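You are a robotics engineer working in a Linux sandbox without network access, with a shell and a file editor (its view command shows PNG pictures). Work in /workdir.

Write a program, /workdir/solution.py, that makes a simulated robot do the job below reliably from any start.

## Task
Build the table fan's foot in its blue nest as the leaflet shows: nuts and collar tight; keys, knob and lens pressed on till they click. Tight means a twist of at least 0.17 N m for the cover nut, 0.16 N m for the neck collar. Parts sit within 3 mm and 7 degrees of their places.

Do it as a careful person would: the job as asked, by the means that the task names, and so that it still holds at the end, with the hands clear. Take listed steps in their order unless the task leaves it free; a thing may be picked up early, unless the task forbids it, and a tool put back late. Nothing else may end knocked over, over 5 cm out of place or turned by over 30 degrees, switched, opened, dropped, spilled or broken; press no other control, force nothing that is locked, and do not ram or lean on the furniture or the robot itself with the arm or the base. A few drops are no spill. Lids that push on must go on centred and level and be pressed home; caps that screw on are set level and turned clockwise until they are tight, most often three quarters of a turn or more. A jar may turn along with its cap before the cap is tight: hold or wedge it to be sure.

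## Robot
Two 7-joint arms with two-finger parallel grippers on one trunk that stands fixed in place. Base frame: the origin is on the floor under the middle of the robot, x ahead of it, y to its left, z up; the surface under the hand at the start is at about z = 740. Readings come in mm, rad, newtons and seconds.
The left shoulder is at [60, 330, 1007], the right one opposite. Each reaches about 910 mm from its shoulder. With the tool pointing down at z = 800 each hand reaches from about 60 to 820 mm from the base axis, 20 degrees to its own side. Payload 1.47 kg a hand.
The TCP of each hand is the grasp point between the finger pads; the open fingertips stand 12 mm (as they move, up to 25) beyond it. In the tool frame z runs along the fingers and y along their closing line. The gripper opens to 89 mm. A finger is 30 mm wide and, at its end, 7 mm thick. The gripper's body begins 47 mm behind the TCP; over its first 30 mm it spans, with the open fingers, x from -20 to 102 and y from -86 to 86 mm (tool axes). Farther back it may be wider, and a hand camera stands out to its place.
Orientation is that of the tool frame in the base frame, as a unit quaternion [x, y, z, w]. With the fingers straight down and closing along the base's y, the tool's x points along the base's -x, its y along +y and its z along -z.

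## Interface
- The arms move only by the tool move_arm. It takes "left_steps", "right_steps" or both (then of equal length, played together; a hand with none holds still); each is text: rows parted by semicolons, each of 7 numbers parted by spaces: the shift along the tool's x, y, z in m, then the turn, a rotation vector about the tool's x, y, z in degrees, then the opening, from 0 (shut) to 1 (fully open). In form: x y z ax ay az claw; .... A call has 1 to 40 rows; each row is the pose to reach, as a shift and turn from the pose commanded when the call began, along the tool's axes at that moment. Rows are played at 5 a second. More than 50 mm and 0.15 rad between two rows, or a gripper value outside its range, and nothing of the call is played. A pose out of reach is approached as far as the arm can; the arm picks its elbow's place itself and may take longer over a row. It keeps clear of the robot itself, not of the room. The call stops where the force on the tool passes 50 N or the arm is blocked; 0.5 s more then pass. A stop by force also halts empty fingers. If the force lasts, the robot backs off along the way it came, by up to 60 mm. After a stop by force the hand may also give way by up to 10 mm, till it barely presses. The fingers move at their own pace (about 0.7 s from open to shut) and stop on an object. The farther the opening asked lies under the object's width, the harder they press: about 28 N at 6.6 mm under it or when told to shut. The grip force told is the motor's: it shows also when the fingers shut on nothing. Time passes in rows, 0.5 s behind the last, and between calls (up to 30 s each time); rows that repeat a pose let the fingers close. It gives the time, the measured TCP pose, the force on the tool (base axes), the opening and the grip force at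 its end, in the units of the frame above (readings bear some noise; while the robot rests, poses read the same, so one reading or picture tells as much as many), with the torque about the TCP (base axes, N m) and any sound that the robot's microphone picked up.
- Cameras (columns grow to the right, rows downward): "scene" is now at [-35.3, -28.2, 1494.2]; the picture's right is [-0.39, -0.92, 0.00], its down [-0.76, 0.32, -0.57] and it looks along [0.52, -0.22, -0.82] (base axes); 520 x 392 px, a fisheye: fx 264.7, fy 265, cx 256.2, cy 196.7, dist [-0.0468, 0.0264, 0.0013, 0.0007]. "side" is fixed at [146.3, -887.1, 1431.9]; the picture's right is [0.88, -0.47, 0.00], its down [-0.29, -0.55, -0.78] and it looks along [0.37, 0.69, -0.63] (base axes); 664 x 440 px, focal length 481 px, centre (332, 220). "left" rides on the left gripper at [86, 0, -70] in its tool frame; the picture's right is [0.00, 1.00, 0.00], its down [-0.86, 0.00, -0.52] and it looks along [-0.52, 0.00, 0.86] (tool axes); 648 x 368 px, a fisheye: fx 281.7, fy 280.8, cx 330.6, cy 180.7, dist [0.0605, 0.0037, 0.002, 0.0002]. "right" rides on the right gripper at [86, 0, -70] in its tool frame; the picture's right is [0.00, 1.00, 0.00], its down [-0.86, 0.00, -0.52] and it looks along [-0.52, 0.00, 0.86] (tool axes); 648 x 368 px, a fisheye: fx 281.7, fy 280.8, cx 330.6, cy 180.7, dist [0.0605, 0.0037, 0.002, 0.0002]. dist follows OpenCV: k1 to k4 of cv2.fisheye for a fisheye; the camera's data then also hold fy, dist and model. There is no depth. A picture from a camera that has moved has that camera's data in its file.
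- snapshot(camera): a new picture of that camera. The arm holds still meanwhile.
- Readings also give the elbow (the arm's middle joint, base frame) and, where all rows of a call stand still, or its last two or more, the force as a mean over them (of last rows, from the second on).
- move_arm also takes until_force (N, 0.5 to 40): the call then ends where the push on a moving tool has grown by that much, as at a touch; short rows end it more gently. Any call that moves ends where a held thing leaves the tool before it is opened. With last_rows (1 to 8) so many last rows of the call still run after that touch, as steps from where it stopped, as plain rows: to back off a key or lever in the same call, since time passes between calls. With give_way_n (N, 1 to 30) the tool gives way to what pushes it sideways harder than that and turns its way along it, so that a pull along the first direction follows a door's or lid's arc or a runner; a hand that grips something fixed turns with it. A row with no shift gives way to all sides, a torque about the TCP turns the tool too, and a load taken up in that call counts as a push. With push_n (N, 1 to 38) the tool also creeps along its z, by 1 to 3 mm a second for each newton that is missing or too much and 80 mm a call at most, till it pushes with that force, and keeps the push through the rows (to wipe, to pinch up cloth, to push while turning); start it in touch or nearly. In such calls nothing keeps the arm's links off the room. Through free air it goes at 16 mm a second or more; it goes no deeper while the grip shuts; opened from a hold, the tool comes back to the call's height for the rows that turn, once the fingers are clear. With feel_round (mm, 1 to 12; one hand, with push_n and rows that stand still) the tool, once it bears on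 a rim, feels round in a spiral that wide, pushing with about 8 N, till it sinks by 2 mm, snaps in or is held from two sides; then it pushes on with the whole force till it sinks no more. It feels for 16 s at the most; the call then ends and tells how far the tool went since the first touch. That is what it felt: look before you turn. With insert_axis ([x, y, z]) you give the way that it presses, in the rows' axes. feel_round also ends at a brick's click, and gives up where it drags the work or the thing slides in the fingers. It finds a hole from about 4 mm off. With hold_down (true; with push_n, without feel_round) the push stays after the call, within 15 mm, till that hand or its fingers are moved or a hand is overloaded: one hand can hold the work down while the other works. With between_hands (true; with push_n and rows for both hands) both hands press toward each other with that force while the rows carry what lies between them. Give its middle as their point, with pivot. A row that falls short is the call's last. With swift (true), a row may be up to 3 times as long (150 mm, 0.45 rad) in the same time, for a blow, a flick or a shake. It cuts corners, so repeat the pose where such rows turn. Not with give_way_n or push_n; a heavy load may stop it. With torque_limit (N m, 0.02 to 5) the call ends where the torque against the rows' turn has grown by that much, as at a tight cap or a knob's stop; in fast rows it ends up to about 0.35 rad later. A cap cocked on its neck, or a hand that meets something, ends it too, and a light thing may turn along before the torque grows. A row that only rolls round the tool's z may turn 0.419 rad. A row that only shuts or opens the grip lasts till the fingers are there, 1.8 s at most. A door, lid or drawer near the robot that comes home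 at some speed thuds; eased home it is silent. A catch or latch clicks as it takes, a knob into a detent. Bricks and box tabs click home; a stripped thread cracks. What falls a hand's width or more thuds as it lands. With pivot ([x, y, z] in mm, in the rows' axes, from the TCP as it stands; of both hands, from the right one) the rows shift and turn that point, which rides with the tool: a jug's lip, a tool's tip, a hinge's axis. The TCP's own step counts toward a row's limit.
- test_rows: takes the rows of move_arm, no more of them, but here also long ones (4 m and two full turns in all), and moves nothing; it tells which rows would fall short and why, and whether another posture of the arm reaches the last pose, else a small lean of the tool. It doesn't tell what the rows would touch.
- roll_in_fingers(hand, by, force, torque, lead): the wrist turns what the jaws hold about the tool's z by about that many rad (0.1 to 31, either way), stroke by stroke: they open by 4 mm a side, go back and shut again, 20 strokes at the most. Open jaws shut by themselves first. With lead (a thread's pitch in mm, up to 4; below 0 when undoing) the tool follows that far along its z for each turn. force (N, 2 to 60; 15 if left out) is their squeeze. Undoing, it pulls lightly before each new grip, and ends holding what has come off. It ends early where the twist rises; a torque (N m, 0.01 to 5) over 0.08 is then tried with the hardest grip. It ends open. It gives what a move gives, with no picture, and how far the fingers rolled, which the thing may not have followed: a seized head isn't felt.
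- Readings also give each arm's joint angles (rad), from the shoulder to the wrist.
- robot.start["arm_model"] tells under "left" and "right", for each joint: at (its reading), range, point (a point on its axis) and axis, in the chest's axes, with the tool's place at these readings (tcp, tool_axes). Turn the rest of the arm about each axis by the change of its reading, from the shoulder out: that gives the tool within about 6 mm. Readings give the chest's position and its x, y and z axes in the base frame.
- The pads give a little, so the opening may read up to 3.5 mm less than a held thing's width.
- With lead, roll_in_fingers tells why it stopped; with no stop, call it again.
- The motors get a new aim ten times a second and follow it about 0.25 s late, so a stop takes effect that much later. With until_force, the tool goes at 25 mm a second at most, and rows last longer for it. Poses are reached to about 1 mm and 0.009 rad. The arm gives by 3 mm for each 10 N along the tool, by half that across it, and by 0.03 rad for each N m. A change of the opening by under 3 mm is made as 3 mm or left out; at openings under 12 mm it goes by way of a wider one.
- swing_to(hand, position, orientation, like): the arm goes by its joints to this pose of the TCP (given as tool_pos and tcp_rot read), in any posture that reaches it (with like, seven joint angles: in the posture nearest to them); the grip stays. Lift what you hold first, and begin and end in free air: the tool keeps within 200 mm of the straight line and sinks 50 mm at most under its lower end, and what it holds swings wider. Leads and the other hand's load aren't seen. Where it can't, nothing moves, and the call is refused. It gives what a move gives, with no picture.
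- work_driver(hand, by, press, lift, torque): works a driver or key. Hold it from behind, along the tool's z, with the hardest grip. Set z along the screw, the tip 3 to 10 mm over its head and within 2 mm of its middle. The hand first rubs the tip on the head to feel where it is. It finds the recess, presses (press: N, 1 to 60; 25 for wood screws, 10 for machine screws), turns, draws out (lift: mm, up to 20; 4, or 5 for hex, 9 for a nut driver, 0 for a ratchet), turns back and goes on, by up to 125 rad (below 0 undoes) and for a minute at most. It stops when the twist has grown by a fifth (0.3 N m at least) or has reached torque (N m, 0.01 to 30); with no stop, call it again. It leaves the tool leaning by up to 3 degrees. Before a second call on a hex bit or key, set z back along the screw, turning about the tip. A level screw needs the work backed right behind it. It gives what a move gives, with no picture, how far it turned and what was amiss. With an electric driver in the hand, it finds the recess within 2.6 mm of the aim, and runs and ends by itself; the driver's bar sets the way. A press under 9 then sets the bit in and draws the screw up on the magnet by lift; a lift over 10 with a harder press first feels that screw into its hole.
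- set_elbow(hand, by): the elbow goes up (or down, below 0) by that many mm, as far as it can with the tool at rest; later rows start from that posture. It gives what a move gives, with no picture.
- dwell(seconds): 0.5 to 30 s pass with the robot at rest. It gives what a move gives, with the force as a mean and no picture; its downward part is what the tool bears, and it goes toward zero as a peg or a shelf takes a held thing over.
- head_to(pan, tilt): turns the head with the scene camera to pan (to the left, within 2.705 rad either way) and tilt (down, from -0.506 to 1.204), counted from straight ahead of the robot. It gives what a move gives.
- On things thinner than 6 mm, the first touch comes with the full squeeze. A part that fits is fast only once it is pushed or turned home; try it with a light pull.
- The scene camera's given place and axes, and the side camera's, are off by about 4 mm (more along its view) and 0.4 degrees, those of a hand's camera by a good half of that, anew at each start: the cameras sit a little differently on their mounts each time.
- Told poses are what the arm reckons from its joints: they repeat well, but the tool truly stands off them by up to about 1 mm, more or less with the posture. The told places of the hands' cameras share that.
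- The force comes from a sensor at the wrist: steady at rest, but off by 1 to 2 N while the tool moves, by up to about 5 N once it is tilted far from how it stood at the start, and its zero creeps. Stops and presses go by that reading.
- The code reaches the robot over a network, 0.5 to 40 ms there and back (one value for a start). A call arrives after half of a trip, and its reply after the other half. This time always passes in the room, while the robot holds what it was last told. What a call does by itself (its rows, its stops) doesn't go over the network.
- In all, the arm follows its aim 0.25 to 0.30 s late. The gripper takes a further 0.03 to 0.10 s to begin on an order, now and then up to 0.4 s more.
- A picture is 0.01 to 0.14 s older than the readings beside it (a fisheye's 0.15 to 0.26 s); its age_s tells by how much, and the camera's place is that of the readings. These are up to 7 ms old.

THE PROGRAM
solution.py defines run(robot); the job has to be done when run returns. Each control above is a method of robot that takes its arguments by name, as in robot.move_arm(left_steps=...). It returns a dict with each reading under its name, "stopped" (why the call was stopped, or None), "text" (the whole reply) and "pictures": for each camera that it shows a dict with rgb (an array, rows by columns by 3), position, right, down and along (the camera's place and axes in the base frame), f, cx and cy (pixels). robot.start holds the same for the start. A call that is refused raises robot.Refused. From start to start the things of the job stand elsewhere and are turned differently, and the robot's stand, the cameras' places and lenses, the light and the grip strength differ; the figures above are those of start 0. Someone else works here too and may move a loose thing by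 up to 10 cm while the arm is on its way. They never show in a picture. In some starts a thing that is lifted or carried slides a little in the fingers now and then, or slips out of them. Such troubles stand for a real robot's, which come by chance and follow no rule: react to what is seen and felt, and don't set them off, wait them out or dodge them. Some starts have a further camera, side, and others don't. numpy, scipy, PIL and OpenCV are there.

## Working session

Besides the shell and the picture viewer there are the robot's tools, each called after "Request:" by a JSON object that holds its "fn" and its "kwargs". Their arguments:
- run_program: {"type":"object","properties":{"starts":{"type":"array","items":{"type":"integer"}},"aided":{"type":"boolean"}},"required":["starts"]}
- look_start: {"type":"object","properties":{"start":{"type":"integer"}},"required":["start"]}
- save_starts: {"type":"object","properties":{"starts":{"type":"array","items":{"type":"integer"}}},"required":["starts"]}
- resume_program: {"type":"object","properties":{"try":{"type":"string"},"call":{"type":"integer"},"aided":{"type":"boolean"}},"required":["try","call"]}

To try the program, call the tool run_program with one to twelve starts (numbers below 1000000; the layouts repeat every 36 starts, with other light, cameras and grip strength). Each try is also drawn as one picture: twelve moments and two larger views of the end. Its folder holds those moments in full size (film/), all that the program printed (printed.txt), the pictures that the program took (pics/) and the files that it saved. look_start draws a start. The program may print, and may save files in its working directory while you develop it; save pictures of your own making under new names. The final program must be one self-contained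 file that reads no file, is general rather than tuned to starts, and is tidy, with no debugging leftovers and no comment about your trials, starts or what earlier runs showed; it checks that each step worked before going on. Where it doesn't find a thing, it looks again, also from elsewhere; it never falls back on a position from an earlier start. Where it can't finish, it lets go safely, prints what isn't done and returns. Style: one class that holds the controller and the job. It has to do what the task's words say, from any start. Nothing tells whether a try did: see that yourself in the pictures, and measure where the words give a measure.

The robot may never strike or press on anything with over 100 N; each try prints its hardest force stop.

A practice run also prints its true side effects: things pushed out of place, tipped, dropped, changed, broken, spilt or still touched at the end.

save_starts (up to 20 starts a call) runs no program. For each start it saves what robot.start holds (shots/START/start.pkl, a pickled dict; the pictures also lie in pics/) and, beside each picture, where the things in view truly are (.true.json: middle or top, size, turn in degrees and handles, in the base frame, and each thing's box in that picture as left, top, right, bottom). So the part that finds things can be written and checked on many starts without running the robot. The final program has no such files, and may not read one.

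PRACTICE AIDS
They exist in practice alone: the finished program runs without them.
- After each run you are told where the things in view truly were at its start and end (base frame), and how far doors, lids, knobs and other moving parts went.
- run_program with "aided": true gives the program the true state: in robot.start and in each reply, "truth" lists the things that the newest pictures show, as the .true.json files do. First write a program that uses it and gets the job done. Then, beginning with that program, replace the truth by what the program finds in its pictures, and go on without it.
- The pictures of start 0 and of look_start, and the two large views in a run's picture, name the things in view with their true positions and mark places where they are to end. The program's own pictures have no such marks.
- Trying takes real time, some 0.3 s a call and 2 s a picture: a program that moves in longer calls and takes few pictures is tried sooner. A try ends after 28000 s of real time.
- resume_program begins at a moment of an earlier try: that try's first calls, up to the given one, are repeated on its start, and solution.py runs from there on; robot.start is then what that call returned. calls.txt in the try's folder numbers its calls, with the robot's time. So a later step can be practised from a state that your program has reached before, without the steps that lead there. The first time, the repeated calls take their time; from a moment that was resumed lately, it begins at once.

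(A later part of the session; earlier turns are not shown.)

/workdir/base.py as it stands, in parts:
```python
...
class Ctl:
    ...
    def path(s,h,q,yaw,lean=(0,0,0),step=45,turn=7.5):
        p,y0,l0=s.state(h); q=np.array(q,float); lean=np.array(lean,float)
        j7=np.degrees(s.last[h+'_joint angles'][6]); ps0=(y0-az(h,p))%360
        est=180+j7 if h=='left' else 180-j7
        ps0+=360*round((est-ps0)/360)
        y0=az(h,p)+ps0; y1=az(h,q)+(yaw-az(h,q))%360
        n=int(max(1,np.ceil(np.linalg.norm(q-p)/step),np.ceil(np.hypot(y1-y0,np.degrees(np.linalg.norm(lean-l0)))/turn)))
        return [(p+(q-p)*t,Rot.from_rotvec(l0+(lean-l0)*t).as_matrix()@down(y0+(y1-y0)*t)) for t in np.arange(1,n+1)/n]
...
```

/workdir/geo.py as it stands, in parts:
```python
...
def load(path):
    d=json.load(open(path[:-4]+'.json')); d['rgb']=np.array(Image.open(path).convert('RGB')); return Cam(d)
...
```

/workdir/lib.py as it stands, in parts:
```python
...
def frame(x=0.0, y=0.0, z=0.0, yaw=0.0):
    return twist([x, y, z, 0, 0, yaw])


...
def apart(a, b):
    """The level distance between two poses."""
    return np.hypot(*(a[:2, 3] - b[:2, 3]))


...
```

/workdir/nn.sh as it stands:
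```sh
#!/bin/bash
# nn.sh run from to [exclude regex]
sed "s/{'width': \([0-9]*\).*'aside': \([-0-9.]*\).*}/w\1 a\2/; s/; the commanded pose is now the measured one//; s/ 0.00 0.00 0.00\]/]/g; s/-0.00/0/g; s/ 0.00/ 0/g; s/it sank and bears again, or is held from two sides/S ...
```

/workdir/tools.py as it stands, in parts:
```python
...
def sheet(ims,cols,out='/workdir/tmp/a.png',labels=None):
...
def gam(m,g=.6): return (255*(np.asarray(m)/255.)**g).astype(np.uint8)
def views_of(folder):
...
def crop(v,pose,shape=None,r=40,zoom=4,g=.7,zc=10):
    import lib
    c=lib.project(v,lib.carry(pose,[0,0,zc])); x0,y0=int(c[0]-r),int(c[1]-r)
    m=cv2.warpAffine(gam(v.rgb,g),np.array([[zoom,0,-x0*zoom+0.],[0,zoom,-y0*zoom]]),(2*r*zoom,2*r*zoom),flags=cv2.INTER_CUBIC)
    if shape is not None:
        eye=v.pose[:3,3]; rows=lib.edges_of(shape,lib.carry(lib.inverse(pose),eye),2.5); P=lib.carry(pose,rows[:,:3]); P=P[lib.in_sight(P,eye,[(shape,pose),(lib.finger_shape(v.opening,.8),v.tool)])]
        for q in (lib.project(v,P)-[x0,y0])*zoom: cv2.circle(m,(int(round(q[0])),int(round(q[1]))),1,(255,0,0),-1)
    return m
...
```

Request:
{"fn": "run_program", "kwargs": {"starts": [10,16,17,18,20,23,28,2,26,30,46,52]}}

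```text
start 10: the program ran to its end; ended at 2308 s after 1234 calls; force stops 0; side effects: none; picture: runs/018_start10/film.png
truly, at the start (base frame, mm): iron weight middle [702.0, 324.0, 750.0], turned -110.0 degrees; iron weight middle [635.0, 238.0, 750.0], turned 63.0 degrees; run capacitor middle [423.0, 409.0, 756.0], turned 170.0 degrees; terminal block middle [688.0, 171.0, 749.0], turned 26.0 degrees; speed switch middle [521.0, 259.0, 764.0], turned -96.0 degrees; clockwork timer middle [486.0, 349.0, 766.0], turned 168.0 degrees; pilot lamp middle [415.0, 275.0, 763.0], turned -165.0 degrees; top cover middle [739.0, -305.0, 770.0], turned 26.0 degrees; trim ring middle [534.0, -325.0, 744.0], turned 163.0 degrees; neck tube middle [714.0, -99.0, 775.0], turned -37.0 degrees; cover nut middle [408.0, -60.0, 746.0], turned 129.0 degrees; cover nut middle [387.0, 53.0, 746.0], turned 28.0 degrees; piano key middle [449.0, -247.0, 747.0], turned -164.0 degrees; piano key middle [403.0, 143.0, 747.0], turned -84.0 degrees; piano key middle [635.0, -166.0, 747.0], turned -162.0 degrees; piano key middle [536.0, -211.0, 747.0], turned -113.0 degrees
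truly, at the end (base frame, mm): iron weight middle [703.0, 325.0, 750.0], turned -110.0 degrees; iron weight middle [636.0, 239.0, 750.0], turned 66.0 degrees; run capacitor middle [424.0, 410.0, 756.0], turned 169.0 degrees; terminal block middle [688.0, 172.0, 749.0], turned 20.0 degrees; speed switch middle [522.0, 258.0, 764.0], turned -96.0 degrees; clockwork timer middle [488.0, 351.0, 766.0], turned 168.0 degrees; pilot lamp middle [416.0, 276.0, 763.0], turned -165.0 degrees; top cover middle [535.0, 50.0, 786.0], turned -90.0 degrees; trim ring middle [534.0, -326.0, 744.0], turned 163.0 degrees; neck tube middle [573.0, 50.0, 829.0], turned -17.0 degrees; cover nut middle [571.0, -18.0, 800.0], turned 106.0 degrees; cover nut middle [571.0, 118.0, 800.0], turned -2.0 degrees; piano key middle [450.0, -247.0, 747.0], turned -165.0 degrees; piano key middle [403.0, 146.0, 747.0], turned -84.0 degrees; piano key middle [636.0, -165.0, 747.0], turned -163.0 degrees; piano key middle [536.0, -210.0, 747.0], turned -113.0 degrees
the nut is not where it was
the terminal block slipped out
the weight slipped out
the tube slipped out
built 5 real 3078 cpu 41

start 16: the program ran to its end; ended at 2307 s after 1233 calls; force stops 0; side effects: none; picture: runs/018_start16/film.png
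truly, at the start (base frame, mm): iron weight middle [682.0, -196.0, 750.0], turned 123.0 degrees; iron weight middle [436.0, 230.0, 750.0], turned 8.0 degrees; run capacitor middle [667.0, -10.0, 756.0], turned -58.0 degrees; terminal block middle [517.0, 351.0, 749.0], turned 110.0 degrees; speed switch middle [433.0, 328.0, 764.0], turned -62.0 degrees; clockwork timer middle [526.0, 465.0, 766.0], turned 80.0 degrees; pilot lamp middle [682.0, 211.0, 763.0], turned 70.0 degrees; top cover middle [717.0, -351.0, 770.0], turned -11.0 degrees; trim ring middle [450.0, -285.0, 744.0], turned 76.0 degrees; neck tube middle [505.0, -389.0, 775.0], turned 140.0 degrees; cover nut middle [419.0, 89.0, 746.0], turned 21.0 degrees; cover nut middle [647.0, 254.0, 746.0], turned -67.0 degrees; piano key middle [484.0, 147.0, 747.0], turned -15.0 degrees; piano key middle [636.0, 142.0, 747.0], turned 59.0 degrees; piano key middle [406.0, -149.0, 747.0], turned 156.0 degrees; piano key middle [576.0, 116.0, 747.0], turned -141.0 degrees
truly, at the end (base frame, mm): iron weight middle [682.0, -195.0, 750.0], turned 123.0 degrees; iron weight middle [433.0, 229.0, 750.0], turned 6.0 degrees; run capacitor middle [669.0, -7.0, 756.0], turned -56.0 degrees; terminal block middle [518.0, 352.0, 749.0], turned 111.0 degrees; speed switch middle [426.0, 328.0, 764.0], turned -61.0 degrees; clockwork timer middle [588.0, 470.0, 766.0], turned 83.0 degrees; pilot lamp middle [681.0, 213.0, 763.0], turned 69.0 degrees; top cover middle [535.0, -51.0, 786.0], turned -90.0 degrees; trim ring middle [452.0, -286.0, 744.0], turned 66.0 degrees; neck tube middle [573.0, -51.0, 829.0], turned 179.0 degrees; cover nut middle [571.0, 18.0, 800.0], turned 1.0 degrees; cover nut middle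 [571.0, -118.0, 800.0], turned -107.0 degrees; piano key middle [484.0, 147.0, 747.0], turned -14.0 degrees; piano key middle [636.0, 142.0, 747.0], turned 59.0 degrees; piano key middle [406.0, -148.0, 747.0], turned 155.0 degrees; piano key middle [575.0, 116.0, 747.0], turned -142.0 degrees
the weight slipped out
the timer is not where it was
the switch slipped out
built 5 real 3125 cpu 38

start 17: the program ran to its end; ended at 2073 s after 1080 calls; force stops 0; side effects: none; picture: runs/018_start17/film.png
truly, at the start (base frame, mm): iron weight middle [637.0, 197.0, 750.0], turned -106.0 degrees; iron weight middle [743.0, 226.0, 750.0], turned 37.0 degrees; run capacitor middle [575.0, 357.0, 756.0], turned 175.0 degrees; terminal block middle [729.0, 335.0, 749.0], turned -93.0 degrees; speed switch middle [667.0, 480.0, 764.0], turned 67.0 degrees; clockwork timer middle [481.0, 452.0, 766.0], turned 90.0 degrees; pilot lamp middle [722.0, 154.0, 763.0], turned -164.0 degrees; top cover middle [670.0, -275.0, 770.0], turned -90.0 degrees; trim ring middle [461.0, -144.0, 744.0], turned 86.0 degrees; neck tube middle [584.0, -449.0, 775.0], turned 11.0 degrees; cover nut middle [555.0, 260.0, 746.0], turned -6.0 degrees; cover nut middle [494.0, 217.0, 746.0], turned -123.0 degrees; piano key middle [509.0, -292.0, 747.0], turned 52.0 degrees; piano key middle [489.0, 320.0, 747.0], turned -113.0 degrees; piano key middle [745.0, -85.0, 747.0], turned -162.0 degrees; piano key middle [749.0, 29.0, 747.0], turned -135.0 degrees
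truly, at the end (base frame, mm): iron weight middle [636.0, 197.0, 750.0], turned -107.0 degrees; iron weight middle [743.0, 226.0, 750.0], turned 37.0 degrees; run capacitor middle [575.0, 357.0, 756.0], turned 176.0 degrees; terminal block middle [731.0, 333.0, 749.0], turned -94.0 degrees; speed switch middle [599.0, 481.0, 764.0], turned 59.0 degrees; clockwork timer middle [483.0, 453.0, 766.0], turned 90.0 degrees; pilot lamp middle [721.0, 153.0, 763.0], turned -164.0 degrees; top cover middle [585.0, 0.0, 786.0], turned -90.0 degrees; trim ring middle [462.0, -143.0, 744.0], turned 86.0 degrees; neck tube middle [623.0, 0.0, 829.0], turned 51.0 degrees; cover nut middle [621.0, -68.0, 800.0], turned -51.0 degrees; cover nut middle [621.0, 68.0, 800.0], turned -136.0 degrees; piano key middle [509.0, -293.0, 747.0], turned 52.0 degrees; piano key middle [491.0, 321.0, 747.0], turned -113.0 degrees; piano key middle [745.0, -85.0, 747.0], turned -162.0 degrees; piano key middle [749.0, 29.0, 747.0], turned -135.0 degrees
the collar slipped out
the switch slipped out
the white key slipped out
built 5 real 2738 cpu 36

start 18: the program ran to its end; ended at 2219 s after 1173 calls; force stops 0; side effects: none; picture: runs/018_start18/film.png
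truly, at the start (base frame, mm): iron weight middle [558.0, 432.0, 750.0], turned 98.0 degrees; iron weight middle [782.0, -44.0, 750.0], turned 162.0 degrees; run capacitor middle [451.0, -44.0, 756.0], turned 89.0 degrees; terminal block middle [606.0, 136.0, 749.0], turned 131.0 degrees; speed switch middle [422.0, 291.0, 764.0], turned -85.0 degrees; clockwork timer middle [657.0, 419.0, 766.0], turned -22.0 degrees; pilot lamp middle [760.0, 190.0, 763.0], turned 117.0 degrees; top cover middle [733.0, -312.0, 770.0], turned 108.0 degrees; trim ring middle [517.0, -230.0, 744.0], turned -68.0 degrees; neck tube middle [459.0, -467.0, 775.0], turned 161.0 degrees; cover nut middle [473.0, 199.0, 746.0], turned 69.0 degrees; cover nut middle [447.0, 39.0, 746.0], turned 134.0 degrees; piano key middle [710.0, 231.0, 747.0], turned -179.0 degrees; piano key middle [494.0, 146.0, 747.0], turned -139.0 degrees; piano key middle [597.0, -231.0, 747.0], turned 55.0 degrees; piano key middle [448.0, -235.0, 747.0], turned -43.0 degrees
truly, at the end (base frame, mm): iron weight middle [558.0, 432.0, 750.0], turned 98.0 degrees; iron weight middle [782.0, -44.0, 750.0], turned 162.0 degrees; run capacitor middle [452.0, -46.0, 756.0], turned 90.0 degrees; terminal block middle [607.0, 134.0, 749.0], turned 131.0 degrees; speed switch middle [423.0, 290.0, 764.0], turned -86.0 degrees; clockwork timer middle [657.0, 419.0, 766.0], turned -21.0 degrees; pilot lamp middle [760.0, 190.0, 763.0], turned 117.0 degrees; top cover middle [585.0, -51.0, 786.0], turned -90.0 degrees; trim ring middle [518.0, -228.0, 744.0], turned -68.0 degrees; neck tube middle [623.0, -51.0, 829.0], turned -147.0 degrees; cover nut middle [621.0, 18.0, 800.0], turned 47.0 degrees; cover nut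 middle [621.0, -118.0, 800.0], turned 91.0 degrees; piano key middle [712.0, 230.0, 747.0], turned -178.0 degrees; piano key middle [494.0, 148.0, 747.0], turned -141.0 degrees; piano key middle [597.0, -230.0, 747.0], turned 56.0 degrees; piano key middle [449.0, -236.0, 747.0], turned -43.0 degrees
the trim ring slipped out
built 5 real 2969 cpu 36

start 20: the program ran to its end; ended at 2371 s after 1256 calls; force stops 0; side effects: none; picture: runs/018_start20/film.png
truly, at the start (base frame, mm): iron weight middle [799.0, 287.0, 750.0], turned 66.0 degrees; iron weight middle [679.0, 214.0, 750.0], turned -43.0 degrees; run capacitor middle [656.0, 99.0, 756.0], turned -3.0 degrees; terminal block middle [715.0, 151.0, 749.0], turned 19.0 degrees; speed switch middle [351.0, 147.0, 764.0], turned 89.0 degrees; clockwork timer middle [489.0, 223.0, 766.0], turned -118.0 degrees; pilot lamp middle [438.0, 309.0, 763.0], turned 49.0 degrees; top cover middle [684.0, -455.0, 770.0], turned -92.0 degrees; trim ring middle [669.0, -140.0, 744.0], turned -165.0 degrees; neck tube middle [496.0, -339.0, 775.0], turned -86.0 degrees; cover nut middle [530.0, 392.0, 746.0], turned 11.0 degrees; cover nut middle [664.0, 52.0, 746.0], turned 102.0 degrees; piano key middle [425.0, -273.0, 747.0], turned -60.0 degrees; piano key middle [384.0, -91.0, 747.0], turned 108.0 degrees; piano key middle [673.0, -59.0, 747.0], turned -71.0 degrees; piano key middle [692.0, 0.0, 747.0], turned 125.0 degrees
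truly, at the end (base frame, mm): iron weight middle [799.0, 287.0, 750.0], turned 66.0 degrees; iron weight middle [682.0, 214.0, 750.0], turned -45.0 degrees; run capacitor middle [654.0, 100.0, 756.0], turned -2.0 degrees; terminal block middle [715.0, 151.0, 749.0], turned 19.0 degrees; speed switch middle [352.0, 145.0, 764.0], turned 90.0 degrees; clockwork timer middle [490.0, 222.0, 766.0], turned -117.0 degrees; pilot lamp middle [437.0, 309.0, 763.0], turned 49.0 degrees; top cover middle [535.0, -50.0, 786.0], turned -90.0 degrees; trim ring middle [669.0, -139.0, 744.0], turned -164.0 degrees; neck tube middle [573.0, -50.0, 829.0], turned -54.0 degrees; cover nut middle [571.0, 18.0, 800.0], turned -43.0 degrees; cover nut middle [571.0, -118.0, 800.0], turned 124.0 degrees; piano key middle [426.0, -272.0, 747.0], turned -59.0 degrees; piano key middle [385.0, -90.0, 747.0], turned 107.0 degrees; piano key middle [723.0, -99.0, 747.0], turned -71.0 degrees; piano key middle [692.0, 0.0, 747.0], turned 125.0 degrees
the weight slipped out
the yellow key is not between the fingers
built 5 real 3087 cpu 37

start 23: the program ran to its end; ended at 2862 s after 1966 calls; force stops 0; side effects: none; picture: runs/018_start23/film.png
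truly, at the start (base frame, mm): iron weight middle [716.0, 220.0, 750.0], turned -8.0 degrees; iron weight middle [791.0, 298.0, 750.0], turned 12.0 degrees; run capacitor middle [567.0, 255.0, 756.0], turned -6.0 degrees; terminal block middle [512.0, 400.0, 749.0], turned 57.0 degrees; speed switch middle [733.0, 389.0, 764.0], turned 88.0 degrees; clockwork timer middle [605.0, 306.0, 766.0], turned -89.0 degrees; pilot lamp middle [579.0, 462.0, 763.0], turned 81.0 degrees; top cover middle [746.0, -189.0, 770.0], turned -90.0 degrees; trim ring middle [536.0, -88.0, 744.0], turned -104.0 degrees; neck tube middle [448.0, -176.0, 775.0], turned 23.0 degrees; cover nut middle [475.0, 464.0, 746.0], turned 141.0 degrees; cover nut middle [483.0, 544.0, 746.0], turned -105.0 degrees; piano key middle [419.0, 267.0, 747.0], turned 134.0 degrees; piano key middle [726.0, 28.0, 747.0], turned 145.0 degrees; piano key middle [481.0, 335.0, 747.0], turned 145.0 degrees; piano key middle [709.0, 305.0, 747.0], turned 60.0 degrees
truly, at the end (base frame, mm): iron weight middle [716.0, 219.0, 750.0], turned -3.0 degrees; iron weight middle [791.0, 298.0, 750.0], turned 12.0 degrees; run capacitor middle [568.0, 256.0, 756.0], turned -6.0 degrees; terminal block middle [513.0, 400.0, 749.0], turned 55.0 degrees; speed switch middle [695.0, 393.0, 752.0], turned 89.0 degrees; clockwork timer middle [604.0, 304.0, 766.0], turned -89.0 degrees; pilot lamp middle [579.0, 463.0, 763.0], turned 84.0 degrees; top cover middle [605.0, -135.0, 774.0], turned 28.0 degrees; trim ring middle [539.0, -87.0, 744.0], turned -104.0 degrees; neck tube middle [449.0, -174.0, 775.0], turned 24.0 degrees; cover nut middle [475.0, 465.0, 746.0], turned 138.0 degrees; cover nut middle [472.0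, 565.0, 746.0], turned 166.0 degrees; piano key middle [420.0, 267.0, 747.0], turned 133.0 degrees; piano key middle [726.0, 28.0, 747.0], turned 145.0 degrees; piano key middle [482.0, 335.0, 747.0], turned 145.0 degrees; piano key middle [710.0, 304.0, 747.0], turned 60.0 degrees
the nut slipped out
the switch slipped out
Trying again: no cover was found within reach
Trying again: the fingers met something on the way to the cover
Trying again: the fingers met something on the way to the cover
Trying again: the cover did not go in
Trying again: the fingers met something on the way to the cover
Trying again: the cover did not go in
Trying again: the fingers met something on the way to the cover
Trying again: the cover did not go in
Trying again: the fingers met something on the way to the cover
Trying again: the fingers met something on the way to the cover
Trying again: the fingers met something on the way to the cover
the cover could not be fitted
Not done: cover, nut, nut, tube, collar
built 0 real 3361 cpu 94

start 28: the program ran to its end; ended at 2526 s after 1341 calls; force stops 0; side effects: none; picture: runs/018_start28/film.png
truly, at the start (base frame, mm): iron weight middle [742.0, -131.0, 750.0], turned 176.0 degrees; iron weight middle [676.0, 117.0, 750.0], turned 114.0 degrees; run capacitor middle [563.0, 133.0, 756.0], turned 134.0 degrees; terminal block middle [432.0, 189.0, 749.0], turned -59.0 degrees; speed switch middle [773.0, 154.0, 764.0], turned 70.0 degrees; clockwork timer middle [693.0, 367.0, 766.0], turned 35.0 degrees; pilot lamp middle [711.0, 203.0, 763.0], turned -145.0 degrees; top cover middle [725.0, -358.0, 770.0], turned -92.0 degrees; trim ring middle [467.0, -434.0, 744.0], turned 40.0 degrees; neck tube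 middle [484.0, -302.0, 775.0], turned 179.0 degrees; cover nut middle [609.0, 394.0, 746.0], turned -103.0 degrees; cover nut middle [452.0, 262.0, 746.0], turned 94.0 degrees; piano key middle [574.0, -213.0, 747.0], turned 105.0 degrees; piano key middle [515.0, -219.0, 747.0], turned 125.0 degrees; piano key middle [575.0, -402.0, 747.0], turned -170.0 degrees; piano key middle [498.0, 135.0, 747.0], turned -29.0 degrees
truly, at the end (base frame, mm): iron weight middle [743.0, -130.0, 750.0], turned 175.0 degrees; iron weight middle [676.0, 116.0, 750.0], turned 115.0 degrees; run capacitor middle [563.0, 133.0, 756.0], turned 135.0 degrees; terminal block middle [433.0, 189.0, 749.0], turned -58.0 degrees; speed switch middle [773.0, 154.0, 764.0], turned 70.0 degrees; clockwork timer middle [688.0, 348.0, 766.0], turned 30.0 degrees; pilot lamp middle [711.0, 203.0, 763.0], turned -146.0 degrees; top cover middle [585.0, -51.0, 786.0], turned -90.0 degrees; trim ring middle [423.0, -473.0, 744.0], turned 38.0 degrees; neck tube middle [623.0, -51.0, 829.0], turned -151.0 degrees; cover nut middle [621.0, -118.0, 800.0], turned -164.0 degrees; cover nut middle [621.0, 18.0, 800.0], turned 61.0 degrees; piano key middle [574.0, -212.0, 747.0], turned 104.0 degrees; piano key middle [517.0, -219.0, 747.0], turned 124.0 degrees; piano key middle [575.0, -403.0, 747.0], turned -170.0 degrees; piano key middle [499.0, 136.0, 747.0], turned -27.0 degrees
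the trim ring is not between the fingers
the timer slipped out
built 5 real 3276 cpu 41

start 2: the program ran to its end; ended at 2509 s after 1351 calls; force stops 0; side effects: none; picture: runs/018_start2/film.png
truly, at the start (base frame, mm): iron weight middle [390.0, 356.0, 750.0], turned 91.0 degrees; iron weight middle [617.0, 187.0, 750.0], turned 177.0 degrees; run capacitor middle [531.0, 427.0, 756.0], turned -162.0 degrees; terminal block middle [352.0, -100.0, 749.0], turned -36.0 degrees; speed switch middle [440.0, 278.0, 764.0], turned -167.0 degrees; clockwork timer middle [687.0, 314.0, 766.0], turned 9.0 degrees; pilot lamp middle [410.0, 197.0, 763.0], turned 90.0 degrees; top cover middle [587.0, -358.0, 770.0], turned 85.0 degrees; trim ring middle [426.0, -442.0, 744.0], turned -62.0 degrees; neck tube middle [425.0, -259.0, 775.0], turned 177.0 degrees; cover nut middle [466.0, 185.0, 746.0], turned -22.0 degrees; cover nut middle [587.0, 496.0, 746.0], turned -45.0 degrees; piano key middle [356.0, -48.0, 747.0], turned 35.0 degrees; piano key middle [559.0, 183.0, 747.0], turned -108.0 degrees; piano key middle [461.0, -304.0, 747.0], turned -98.0 degrees; piano key middle [489.0, 229.0, 747.0], turned -87.0 degrees
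truly, at the end (base frame, mm): iron weight middle [391.0, 357.0, 750.0], turned 90.0 degrees; iron weight middle [618.0, 186.0, 750.0], turned -177.0 degrees; run capacitor middle [531.0, 427.0, 756.0], turned -164.0 degrees; terminal block middle [353.0, -99.0, 749.0], turned -35.0 degrees; speed switch middle [440.0, 277.0, 764.0], turned -167.0 degrees; clockwork timer middle [690.0, 307.0, 766.0], turned -4.0 degrees; pilot lamp middle [410.0, 196.0, 763.0], turned 89.0 degrees; top cover middle [485.0, 0.0, 786.0], turned -90.0 degrees; trim ring middle [427.0, -440.0, 744.0], turned -62.0 degrees; neck tube middle [523.0, 0.0, 829.0], turned -162.0 degrees; cover nut middle [521.0, 68.0, 800.0], turned -31.0 degrees; cover nut middle [521.0, -68.0, 800.0], turned 175.0 degrees; piano key middle [359.0, -48.0, 747.0], turned 34.0 degrees; piano key middle [561.0, 186.0, 747.0], turned -108.0 degrees; piano key middle [461.0, -304.0, 747.0], turned -98.0 degrees; piano key middle [490.0, 228.0, 747.0], turned -87.0 degrees
the nut slipped out
the timer slipped out
the weight slipped out
built 5 real 3280 cpu 41

start 26: the program ran to its end; ended at 2378 s after 1289 calls; force stops 0; side effects: none; picture: runs/018_start26/film.png
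truly, at the start (base frame, mm): iron weight middle [738.0, 29.0, 750.0], turned 80.0 degrees; iron weight middle [671.0, 184.0, 750.0], turned 55.0 degrees; run capacitor middle [487.0, 312.0, 756.0], turned 102.0 degrees; terminal block middle [638.0, 117.0, 749.0], turned -32.0 degrees; speed switch middle [534.0, 228.0, 764.0], turned -159.0 degrees; clockwork timer middle [503.0, 136.0, 766.0], turned 174.0 degrees; pilot lamp middle [761.0, 353.0, 763.0], turned 23.0 degrees; top cover middle [637.0, -393.0, 770.0], turned 1.0 degrees; trim ring middle [407.0, -479.0, 744.0], turned 60.0 degrees; neck tube middle [498.0, -391.0, 775.0], turned -170.0 degrees; cover nut middle [701.0, 88.0, 746.0], turned 79.0 degrees; cover nut middle [760.0, 253.0, 746.0], turned 51.0 degrees; piano key middle [386.0, -253.0, 747.0], turned -63.0 degrees; piano key middle [360.0, -107.0, 747.0], turned 6.0 degrees; piano key middle [665.0, -19.0, 747.0], turned 86.0 degrees; piano key middle [677.0, -86.0, 747.0], turned -61.0 degrees
truly, at the end (base frame, mm): iron weight middle [738.0, 29.0, 750.0], turned 80.0 degrees; iron weight middle [671.0, 185.0, 750.0], turned 54.0 degrees; run capacitor middle [490.0, 312.0, 756.0], turned 103.0 degrees; terminal block middle [639.0, 116.0, 749.0], turned -33.0 degrees; speed switch middle [535.0, 228.0, 764.0], turned -159.0 degrees; clockwork timer middle [483.0, 133.0, 766.0], turned -179.0 degrees; pilot lamp middle [761.0, 352.0, 763.0], turned 19.0 degrees; top cover middle [536.0, -50.0, 786.0], turned -90.0 degrees; trim ring middle [411.0, -558.0, 744.0], turned 49.0 degrees; neck tube middle [573.0, -50.0, 829.0], turned -130.0 degrees; cover nut middle [571.0, 18.0, 800.0], turned 62.0 degrees; cover nut middle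 [571.0, -118.0, 800.0], turned -123.0 degrees; piano key middle [387.0, -253.0, 747.0], turned -63.0 degrees; piano key middle [361.0, -108.0, 747.0], turned 7.0 degrees; piano key middle [666.0, -20.0, 747.0], turned 86.0 degrees; piano key middle [677.0, -87.0, 747.0], turned -61.0 degrees
the timer slipped out
the nut slipped out
the trim ring is not between the fingers
the weight slipped out
built 5 real 3100 cpu 38

start 30: the program ran to its end; ended at 2221 s after 1166 calls; force stops 0; side effects: none; picture: runs/018_start30/film.png
truly, at the start (base frame, mm): iron weight middle [567.0, 274.0, 750.0], turned 82.0 degrees; iron weight middle [628.0, 401.0, 750.0], turned 63.0 degrees; run capacitor middle [878.0, 204.0, 756.0], turned 83.0 degrees; terminal block middle [709.0, -13.0, 749.0], turned 102.0 degrees; speed switch middle [792.0, 215.0, 764.0], turned -100.0 degrees; clockwork timer middle [730.0, 158.0, 766.0], turned 111.0 degrees; pilot lamp middle [747.0, 270.0, 763.0], turned 172.0 degrees; top cover middle [673.0, -377.0, 770.0], turned -170.0 degrees; trim ring middle [478.0, -308.0, 744.0], turned 169.0 degrees; neck tube middle [554.0, -245.0, 775.0], turned -136.0 degrees; cover nut middle [451.0, 267.0, 746.0], turned 130.0 degrees; cover nut middle [575.0, 148.0, 746.0], turned 77.0 degrees; piano key middle [434.0, -97.0, 747.0], turned 79.0 degrees; piano key middle [784.0, -53.0, 747.0], turned -27.0 degrees; piano key middle [704.0, -154.0, 747.0], turned -157.0 degrees; piano key middle [460.0, 73.0, 747.0], turned -156.0 degrees
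truly, at the end (base frame, mm): iron weight middle [567.0, 274.0, 750.0], turned 82.0 degrees; iron weight middle [627.0, 401.0, 750.0], turned 63.0 degrees; run capacitor middle [878.0, 204.0, 756.0], turned 83.0 degrees; terminal block middle [709.0, -13.0, 749.0], turned 102.0 degrees; speed switch middle [792.0, 215.0, 764.0], turned -100.0 degrees; clockwork timer middle [731.0, 157.0, 766.0], turned 111.0 degrees; pilot lamp middle [748.0, 269.0, 763.0], turned 171.0 degrees; top cover middle [585.0, -50.0, 786.0], turned -90.0 degrees; trim ring middle [479.0, -308.0, 744.0], turned 169.0 degrees; neck tube middle [622.0, -50.0, 829.0], turned -115.0 degrees; cover nut middle [621.0, -118.0, 800.0], turned 53.0 degrees; cover nut middle [621.0, 18.0, 800.0], turned 62.0 degrees; piano key middle [435.0, -98.0, 747.0], turned 79.0 degrees; piano key middle [784.0, -53.0, 747.0], turned -27.0 degrees; piano key middle [705.0, -153.0, 747.0], turned -156.0 degrees; piano key middle [461.0, 73.0, 747.0], turned -156.0 degrees
built 5 real 2951 cpu 39

start 46: the program ran to its end; ended at 2398 s after 1292 calls; force stops 0; side effects: none; picture: runs/018_start46/film.png
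truly, at the start (base frame, mm): iron weight middle [702.0, 324.0, 750.0], turned -110.0 degrees; iron weight middle [635.0, 238.0, 750.0], turned 63.0 degrees; run capacitor middle [423.0, 409.0, 756.0], turned 170.0 degrees; terminal block middle [688.0, 171.0, 749.0], turned 26.0 degrees; speed switch middle [521.0, 259.0, 764.0], turned -96.0 degrees; clockwork timer middle [486.0, 349.0, 766.0], turned 168.0 degrees; pilot lamp middle [415.0, 275.0, 763.0], turned -165.0 degrees; top cover middle [739.0, -305.0, 770.0], turned 26.0 degrees; trim ring middle [534.0, -325.0, 744.0], turned 163.0 degrees; neck tube middle [714.0, -99.0, 775.0], turned -37.0 degrees; cover nut middle [408.0, -60.0, 746.0], turned 129.0 degrees; cover nut middle [387.0, 53.0, 746.0], turned 28.0 degrees; piano key middle [449.0, -247.0, 747.0], turned -164.0 degrees; piano key middle [403.0, 143.0, 747.0], turned -84.0 degrees; piano key middle [635.0, -166.0, 747.0], turned -162.0 degrees; piano key middle [536.0, -211.0, 747.0], turned -113.0 degrees
truly, at the end (base frame, mm): iron weight middle [701.0, 325.0, 750.0], turned -110.0 degrees; iron weight middle [635.0, 238.0, 750.0], turned 63.0 degrees; run capacitor middle [424.0, 408.0, 756.0], turned 169.0 degrees; terminal block middle [690.0, 173.0, 749.0], turned 25.0 degrees; speed switch middle [521.0, 258.0, 764.0], turned -96.0 degrees; clockwork timer middle [488.0, 350.0, 766.0], turned 168.0 degrees; pilot lamp middle [414.0, 275.0, 763.0], turned -166.0 degrees; top cover middle [535.0, 49.0, 786.0], turned -90.0 degrees; trim ring middle [533.0, -325.0, 744.0], turned 163.0 degrees; neck tube middle [573.0, 50.0, 829.0], turned -18.0 degrees; cover nut middle [571.0, -18.0, 800.0], turned 82.0 degrees; cover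 nut middle [571.0, 118.0, 800.0], turned 14.0 degrees; piano key middle [451.0, -247.0, 747.0], turned -164.0 degrees; piano key middle [403.0, 143.0, 747.0], turned -83.0 degrees; piano key middle [636.0, -164.0, 747.0], turned -162.0 degrees; piano key middle [537.0, -209.0, 747.0], turned -112.0 degrees
the nut is not where it was
built 5 real 3176 cpu 42

start 52: the program ran to its end; ended at 2451 s after 1373 calls; force stops 0; side effects: none; picture: runs/018_start52/film.png
truly, at the start (base frame, mm): iron weight middle [682.0, -196.0, 750.0], turned 123.0 degrees; iron weight middle [436.0, 230.0, 750.0], turned 8.0 degrees; run capacitor middle [667.0, -10.0, 756.0], turned -58.0 degrees; terminal block middle [517.0, 351.0, 749.0], turned 110.0 degrees; speed switch middle [433.0, 328.0, 764.0], turned -62.0 degrees; clockwork timer middle [526.0, 465.0, 766.0], turned 80.0 degrees; pilot lamp middle [682.0, 211.0, 763.0], turned 70.0 degrees; top cover middle [717.0, -351.0, 770.0], turned -11.0 degrees; trim ring middle [450.0, -285.0, 744.0], turned 76.0 degrees; neck tube middle [505.0, -389.0, 775.0], turned 140.0 degrees; cover nut middle [419.0, 89.0, 746.0], turned 21.0 degrees; cover nut middle [647.0, 254.0, 746.0], turned -67.0 degrees; piano key middle [484.0, 147.0, 747.0], turned -15.0 degrees; piano key middle [636.0, 142.0, 747.0], turned 59.0 degrees; piano key middle [406.0, -149.0, 747.0], turned 156.0 degrees; piano key middle [576.0, 116.0, 747.0], turned -141.0 degrees
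truly, at the end (base frame, mm): iron weight middle [684.0, -196.0, 750.0], turned 122.0 degrees; iron weight middle [436.0, 231.0, 750.0], turned 7.0 degrees; run capacitor middle [668.0, -10.0, 756.0], turned -56.0 degrees; terminal block middle [519.0, 352.0, 749.0], turned 111.0 degrees; speed switch middle [434.0, 328.0, 764.0], turned -62.0 degrees; clockwork timer middle [527.0, 465.0, 766.0], turned 81.0 degrees; pilot lamp middle [682.0, 210.0, 763.0], turned 69.0 degrees; top cover middle [534.0, -50.0, 786.0], turned -90.0 degrees; trim ring middle [452.0, -285.0, 744.0], turned 76.0 degrees; neck tube middle [572.0, -51.0, 829.0], turned 178.0 degrees; cover nut middle [571.0, 18.0, 800.0], turned -13.0 degrees; cover nut middle [571.0, -118.0, 800.0], turned -117.0 degrees; piano key middle [484.0, 146.0, 747.0], turned -15.0 degrees; piano key middle [636.0, 142.0, 747.0], turned 59.0 degrees; piano key middle [407.0, -148.0, 747.0], turned 156.0 degrees; piano key middle [577.0, 116.0, 747.0], turned -142.0 degrees
built 5 real 3215 cpu 40
```

```bash
cd /workdir; for f in runs/018*/notes.txt; do awk -v f=$f '/gripped/&&!/TROUBLE/{n++; t=$1} /lost at/{z=$7} /slipped out/{printf "%s lift %d dt %.1f z %s %s %s\n", substr(f,10,7), n, $1-t, z, $5,$6}' $f; done; grep -h -A1 "  pull" runs/018_start{10,16,17}/notes.txt | sed 's/-0.00/0/g' | cut -c12-120 | head -70
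```

```text
start10 lift 10 dt 2.6 z 830.0 terminal block
start10 lift 22 dt 2.7 z 828.7 weight slipped
start10 lift 39 dt 2.9 z 830.4 tube slipped
start16 lift 14 dt 2.4 z 826.4 weight slipped
start16 lift 19 dt 4.5 z 830.5 switch slipped
start17 lift 3 dt 5.5 z 830.2 collar slipped
start17 lift 15 dt 4.0 z 829.7 switch slipped
start17 lift 19 dt 6.9 z 805.9 white key
start18 lift 26 dt 2.6 z 829.8 trim ring
start2/ lift 19 dt 2.6 z 829.7 nut slipped
start2/ lift 22 dt 2.8 z 830.7 timer slipped
start2/ lift 47 dt 2.6 z 830.2 weight slipped
start20 lift 13 dt 2.8 z 831.0 weight slipped
start23 lift 15 dt 7.4 z 810.4 nut slipped
start23 lift 40 dt 2.7 z 830.2 switch slipped
start26 lift 12 dt 2.6 z 829.7 timer slipped
start26 lift 20 dt 2.5 z 831.2 nut slipped
start26 lift 43 dt 2.6 z 821.7 weight slipped
start28 lift 15 dt 3.1 z 831.3 timer slipped
8   pull 0 [0.47 -0.25 -0.30] 0.70 [-1.45 -0.32 3.50] 88.26
9     back -0.20 [-1.81 0.32 -2.30]
2   pull 20 [-0.50 -0.38 -2.40] 0.00 [0.56 -0.66 4.20] 87.96
3     back 0.00 [-1.88 0.48 -0.40]
6   pull 30 [-0.56 0.31 -2.80] 0.00 [0.24 -0.97 4.60] 87.96
7     back 0.00 [-1.16 0.91 -0.30]
1   pull 40 [-0.60 0.41 -2.60] 0.00 [0.05 -1.01 4.60] 87.86
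2     back 0.00 [-0.04 2.06 -0.10]
5   pull 60 [-2.54 -2.07 -1.70] 0.30 [-0.57 -0.11 1.90] 87.96
6     back 0.00 [0.77 0.36 -1.20]

7   pull 0 [-0.75 -1.07 -0.10] 2.50 [0.27 0.66 0.70] 88.16
8     back 0.10 [0.39 0.47 -0.20]
0   pull 20 [-1.15 -1.60 0.39] 0.60 [-0.30 0.67 2.70] 88.16
1     back 0.10 [0.59 -0.70 -2.89]
4   pull 30 [-1.59 -0.17 -2.21] 0.00 [1.21 -0.70 4.41] 88.26
5     back 0.00 [-1.15 1.43 -0.91]
9   pull 40 [-0.81 -2.19 -1.50] 0.30 [0.27 -0.50 2.41] 88.06
0     back 0.00 [-0.05 0.49 -1.60]
3   pull 60 [-2.80 0.12 -1.70] -0.10 [-1.01 -0.37 3.29] 87.96
4     back -0.30 [1.86 3.08 -2.41]

8   pull 0 [0.26 -0.76 -0.10] 2.60 [-0.67 0.23 0.60] 99.56
9     back 0.30 [-0.57 0.21 -0.30]
1   pull 20 [-0.24 -0.79 0.20] 1.40 [-0.07 0.27 0.30] 99.86
2     back 0.10 [-0.02 0.36 -0.40]
4   pull 30 [-0.36 0.03 0.10] 0.30 [-0.24 -0.60 4.20] 99.76
5     back -0.40 [-1.96 -0.19 -1.10]
8   pull 40 [-0.82 -2.70 -1.89] 0.00 [1.06 -1.41 3.00] 99.46
9     back 0.00 [-0.44 0.39 -1.10]
4   pull 60 [-2.04 -2.32 0.11] 0.00 [-0.48 0.79 2.20] 99.06
5     back 0.00 [0.17 2.82 -0.51]

7   pull 0 [0.50 0.52 -1.10] 1.00 [-1.14 0.39 3.40] 88.56
8     back -0.20 [0.51 1.10 -1.90]
0   pull 20 [-0.77 1.48 -4.10] 0.00 [1.68 -0.92 3.30] 88.36
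1     back 0.00 [-0.30 0.55 -1.90]
6   pull 30 [0.63 -0.02 -0.50] 0.90 [-0.16 1.03 3.09] 88.26
7     back 0.50 [-1.31 2.82 -3.00]
1   pull 40 [1.03 0.81 -3.50] 0.10 [-0.47 -1.17 5.10] 88.66
2     back 0.00 [0.12 1.57 -0.41]
6   pull 60 [0.33 0.37 -3.10] 0.10 [-0.58 -0.80 4.40] 88.56
7     back 0.00 [2.19 -0.01 -0.71]

5   pull 0 [-1.07 0.13 -1.10] 1.00 [-0.35 -0.11 3.00] 88.26
6     back -0.10 [-0.78 -0.15 -2.59]
1   pull 20 [-0.78 0.36 -1.20] 1.00 [-0.57 0.02 2.70] 88.16
2     back 0.00 [-2.23 0.45 -2.90]
5   pull 30 [-0.69 1.69 -3.31] 0.00 [0.90 -1.18 4.40] 88.26
6     back 0.00 [-1.10 0.80 -0.40]
9   pull 40 [0.10 1.19 -3.51] 0.00 [0.07 -1.46 4.41] 88.06
0     back 0.00 [-0.19 1.33 -0.31]
5   pull 60 [-2.14 -0.01 0.01] 0.50 [1.06 1.84 1.79] 87.86
6     back 0.00 [0.18 0.46 -1.20]

6   pull 0 [1.09 0.41 -0.30] 2.30 [-0.37 0.17 0.40] 99.56
7     back 0.00 [-0.41 -0.03 0.10]
9   pull back [0.57 0.82 -0.20] 1.60 [-0.10 -0.03 0.30] 99.76
0     back 0.10 [-0.13 -0.25 0.00]
2   pull 20 [1.43 1.47 0.50] 2.20 [-0.82 -0.98 -0.20] 99.76
3     back 0.00 [-0.62 -0.79 -0.90]
5   pull 30 [0.96 0.23 0.10] 1.50 [-0.02 -0.22 0.20] 99.76
6     back -0.10 [0.08 -0.05 -0.30]
8   pull 40 [0.41 -0.28 0.30] 0.40 [0.31 -0.30 4.40] 99.46
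9     back 0.00 [0.66 1.17 -1.80]
1   pull 60 [0.25 -0.62 -2.70] 0.00 [-1.38 -0.50 5.00] 99.06
2     back 0.00 [1.73 0.74 -0.50]

   pull 0 [0.17 -0.51 -0.10] 1.20 [-0.90 0.28 2.80] 86.96
     back 0.10 [-2.10 0.32 -2.40]
```

```bash
cd /workdir && grep -n "cover" runs/018_start23/notes.txt | head -3; awk '/switch slipped/{f=1} f' runs/018_start23/notes.txt | grep -n "cover" | head -2; ./nn.sh 018_start23 1560 2300 tried 150 | sed 's/{.*}//' | head -50
```

```text
222:1482.6 #945 TROUBLE no cover was found within reach
223:1534.4 #974 cover right {'width': 34, 'tips': 41, 'heading': 90, 'at': (0, 38), 'aside': 0, 'fits': False} 14 False [745.1 -189.5 739.6 -0.00 -0.00 -90.2] 4.24
228:1568.2 #993 cover left {'width': 34, 'tips': 41, 'heading': 0, 'at': (0, 38), 'aside': 0, 'fits': True} 0 True [604.5 -140.1 739.6 0.00 0.00 30.1] 10.51
17:1482.6 #945 TROUBLE no cover was found within reach
18:1534.4 #974 cover right {'width': 34, 'tips': 41, 'heading': 90, 'at': (0, 38), 'aside': 0, 'fits': False} 14 False [745.1 -189.5 739.6 -0.00 -0.00 -90.2] 4.24
1564.7 #990   set down [604.5 -140.1 748.2 -0.55 -0.19 30.1]
1568.2 #993 cover left w34 a0 0 True [604.5 -140.1 739.6 0 0 30.1] 10.51
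1580.9 #997   nest [0.22 0.13 -0.17 0.06 -0.01 -0.02] 0.71 1032
1585.4 #999   seen [-1.91 1.02 0.40 0 0 -0.08] 0.35 0.32
1591.7 #1002 TROUBLE the fingers met something on the way to the cover
1625.0 #1033 cover left w34 a0 0 True [603.6 -139.7 739.6 0 0 29.93] 10.51
1637.8 #1037   nest [0.26 0.26 0.30 0.11 -0.02 -0.02] 0.71 1065
1642.3 #1039   seen [-0.95 0.79 0.40 0 0 0.17] 0.34 0.31
1649.0 #1042 TROUBLE the fingers met something on the way to the cover
1683.7 #1073 cover left w34 a0 0 True [603.7 -139.5 739.6 0 0 29.92] 10.51
1695.0 #1077   nest [0.07 0.13 0.03 0.08 -0.02 -0.02] 0.71 1064
1699.5 #1079   seen [-1.41 -0.29 0.40 0 0 0.29] 0.37 0.34
1705.9 #1083   astride [0.97 -0.41 0 0 0 0.28] 0.31 [1.07 1.95 1.96 0 0 -0.03] 0.46
1709.1 #1086   gripped 34.40 [0.10 -0.28 0 0 0 1.16] 0.44 [-0.54 -0.28 -2.41 -0.42 -0.24 1.16]
1720.5 #1092   slide -0.50 34.40
1729.3 #1096   lowered [0.71 -0.55 -7.91 -0.08 0.08 0.28] [-0.10 0.20 -1.60]
1736.0 #1101   pushed [0.83 0.35 -7.71 -0.08 0.08 0.28] [-0.29 0.51 -2.10]
1982.8 #1310 TROUBLE the cover did not go in
1994.9 #1316   set down [604.0 -139.8 748.0 -0.47 -0.34 30.1]
1998.4 #1319 cover left w34 a0 0 True [604.0 -139.8 740.0 0 0 30.1] 10.51
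2002.5 #1321   nest [0.71 0.09 0.06 0.13 0.01 0.02] 0.72 1037
2007.0 #1323   seen [-1.67 0.55 0 0 0 0.82] 0.37 0.34
2013.0 #1326 TROUBLE the fingers met something on the way to the cover
2046.2 #1357 cover left w34 a0 0 True [603.5 -140.0 739.6 0 0 30.9] 10.50
2057.3 #1361   nest [0.30 0.20 0 0.10 0.03 -0.01] 0.71 1030
2061.7 #1363   seen [-0.63 0.37 0.40 0 0 0.07] 0.38 0.35
2068.0 #1367   astride [0.73 -1.35 0 0 0 0.45] 0.32 [1.03 1.40 1.94 0 0 -0.10] 0.50
2073.6 #1372   gripped 34.40 [-0.29 -0.77 0 0 0 1.04] 0.34 [-2.10 -0.77 -2.78 -0.16 0.28 1.04]
2085.0 #1378   slide -0.25 34.00
2095.1 #1383   lowered [-0.02 -0.21 -7.26 0.08 0.08 0.24] [-0.31 -0.30 -1.90]
2101.8 #1388   pushed [0.18 -0.01 -7.36 0.16 0 0.24] [-0.29 0.50 -2.10]
```

```bash
cd /workdir && cat > tmp/n5.py <<'E'
import sys; sys.path.insert(0,'/workdir')
from tools import *
import lib; from lib import *
ims=[];lab=[]; keep=[]
for f in sorted(glob.glob('/workdir/runs/018_start*')):
    V,D=views_of(f); last=-99
    for v in V:
        if v.where[0]=='_prep':
            name,p=v.loose[-1]
            keep.append((f[-7:],name,p,v))
            if v.time-last>25:
                ims.append(crop(v,p,None,r=60,zoom=2,g=.7)); lab.append(f'{f[-7:]} {name}')
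            last=v.time
pickle.dump(keep,open('tmp/drops.pkl','wb'))
sheet(ims,6,labels=lab)
E
python3 tmp/n5.py
```

```text
(no output)
```

View /workdir/tmp/a.png

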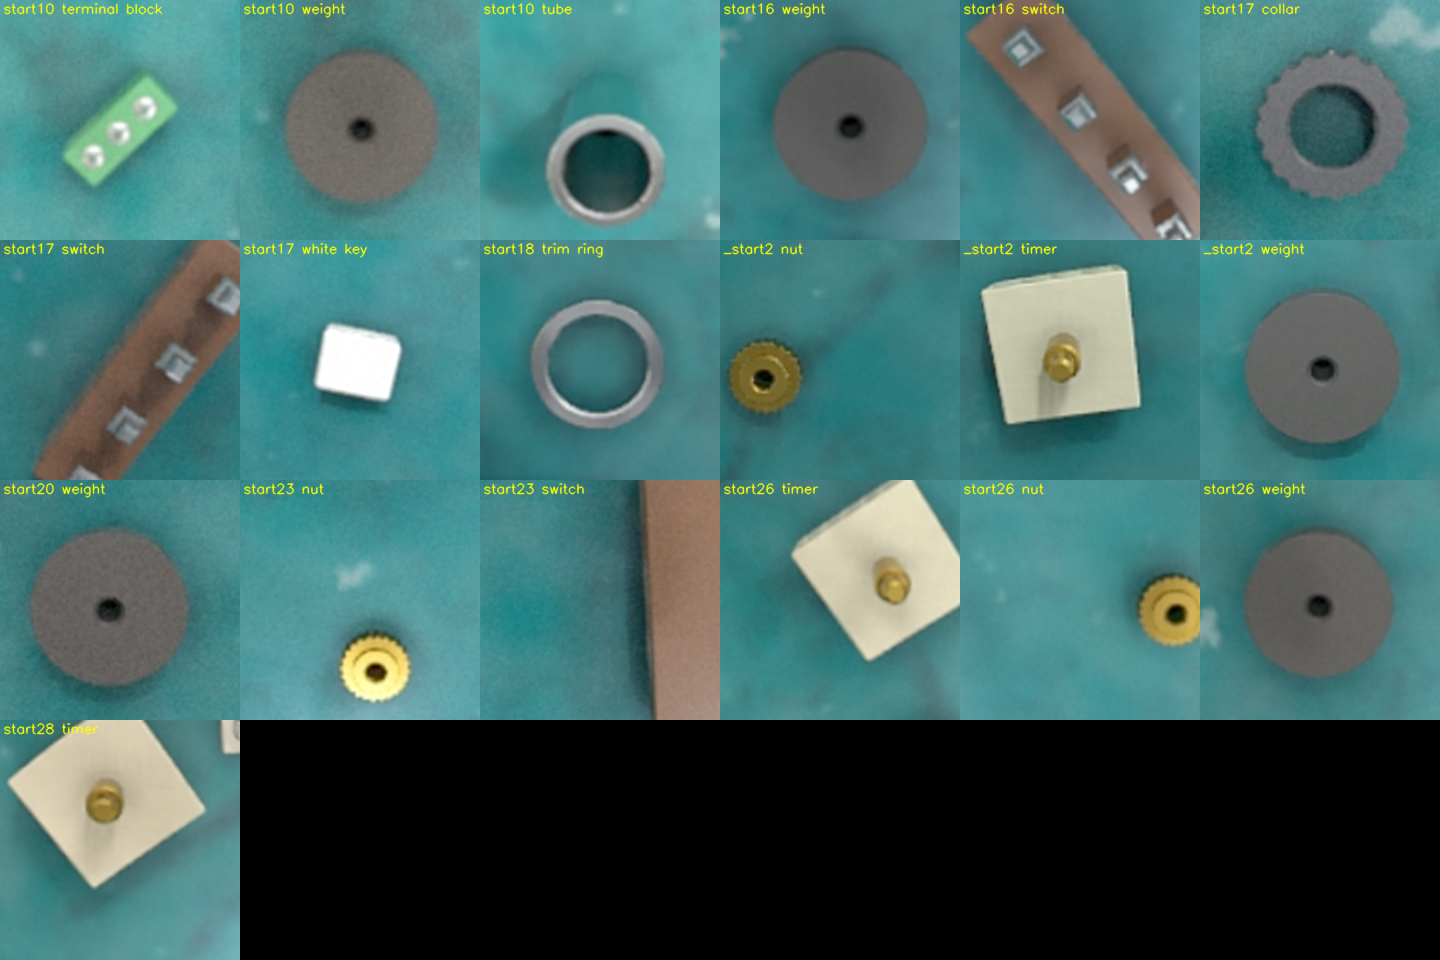

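```bash
cd /workdir && cat > tmp/n6.py <<'E'
import sys; sys.path.insert(0,'/workdir')
from tools import *
import lib; from lib import *
keep=pickle.load(open('tmp/drops.pkl','rb'))
ims=[gam(v.rgb,.8) for s,n,p,v in keep if s=='start23' and n=='switch'][:2]
V,D=views_of('/workdir/runs/016_start18')
W=[v for v in V if v.time>1302]
print([(round(v.time),v.where[0]) for v in W[:20]])
ims+=[gam(v.rgb,.8) for v in W[:2]]
W=sorted(W[2:16],key=lambda v:apart(v.pose,frame(457,-468)))[:2]
ims+=[gam(v.rgb,.8) for v in W]
sheet(ims,2)
E
python3 tmp/n6.py
```

```text
[(1302, 'carry_out'), (1304, 'take'), (1304, 'carry_out'), (1308, 'picture_from'), (1310, 'picture_from'), (1312, 'picture_from'), (1314, 'picture_from'), (1316, 'picture_from'), (1318, 'picture_from'), (1325, 'picture_from'), (1327, 'picture_from'), (1328, 'picture_from'), (1331, 'picture_from'), (1333, 'picture_from'), (1335, 'picture_from'), (1335, 'carry_out'), (1339, 'picture_from'), (1341, 'picture_from'), (1343, 'picture_from'), (1346, 'picture_from')]
```

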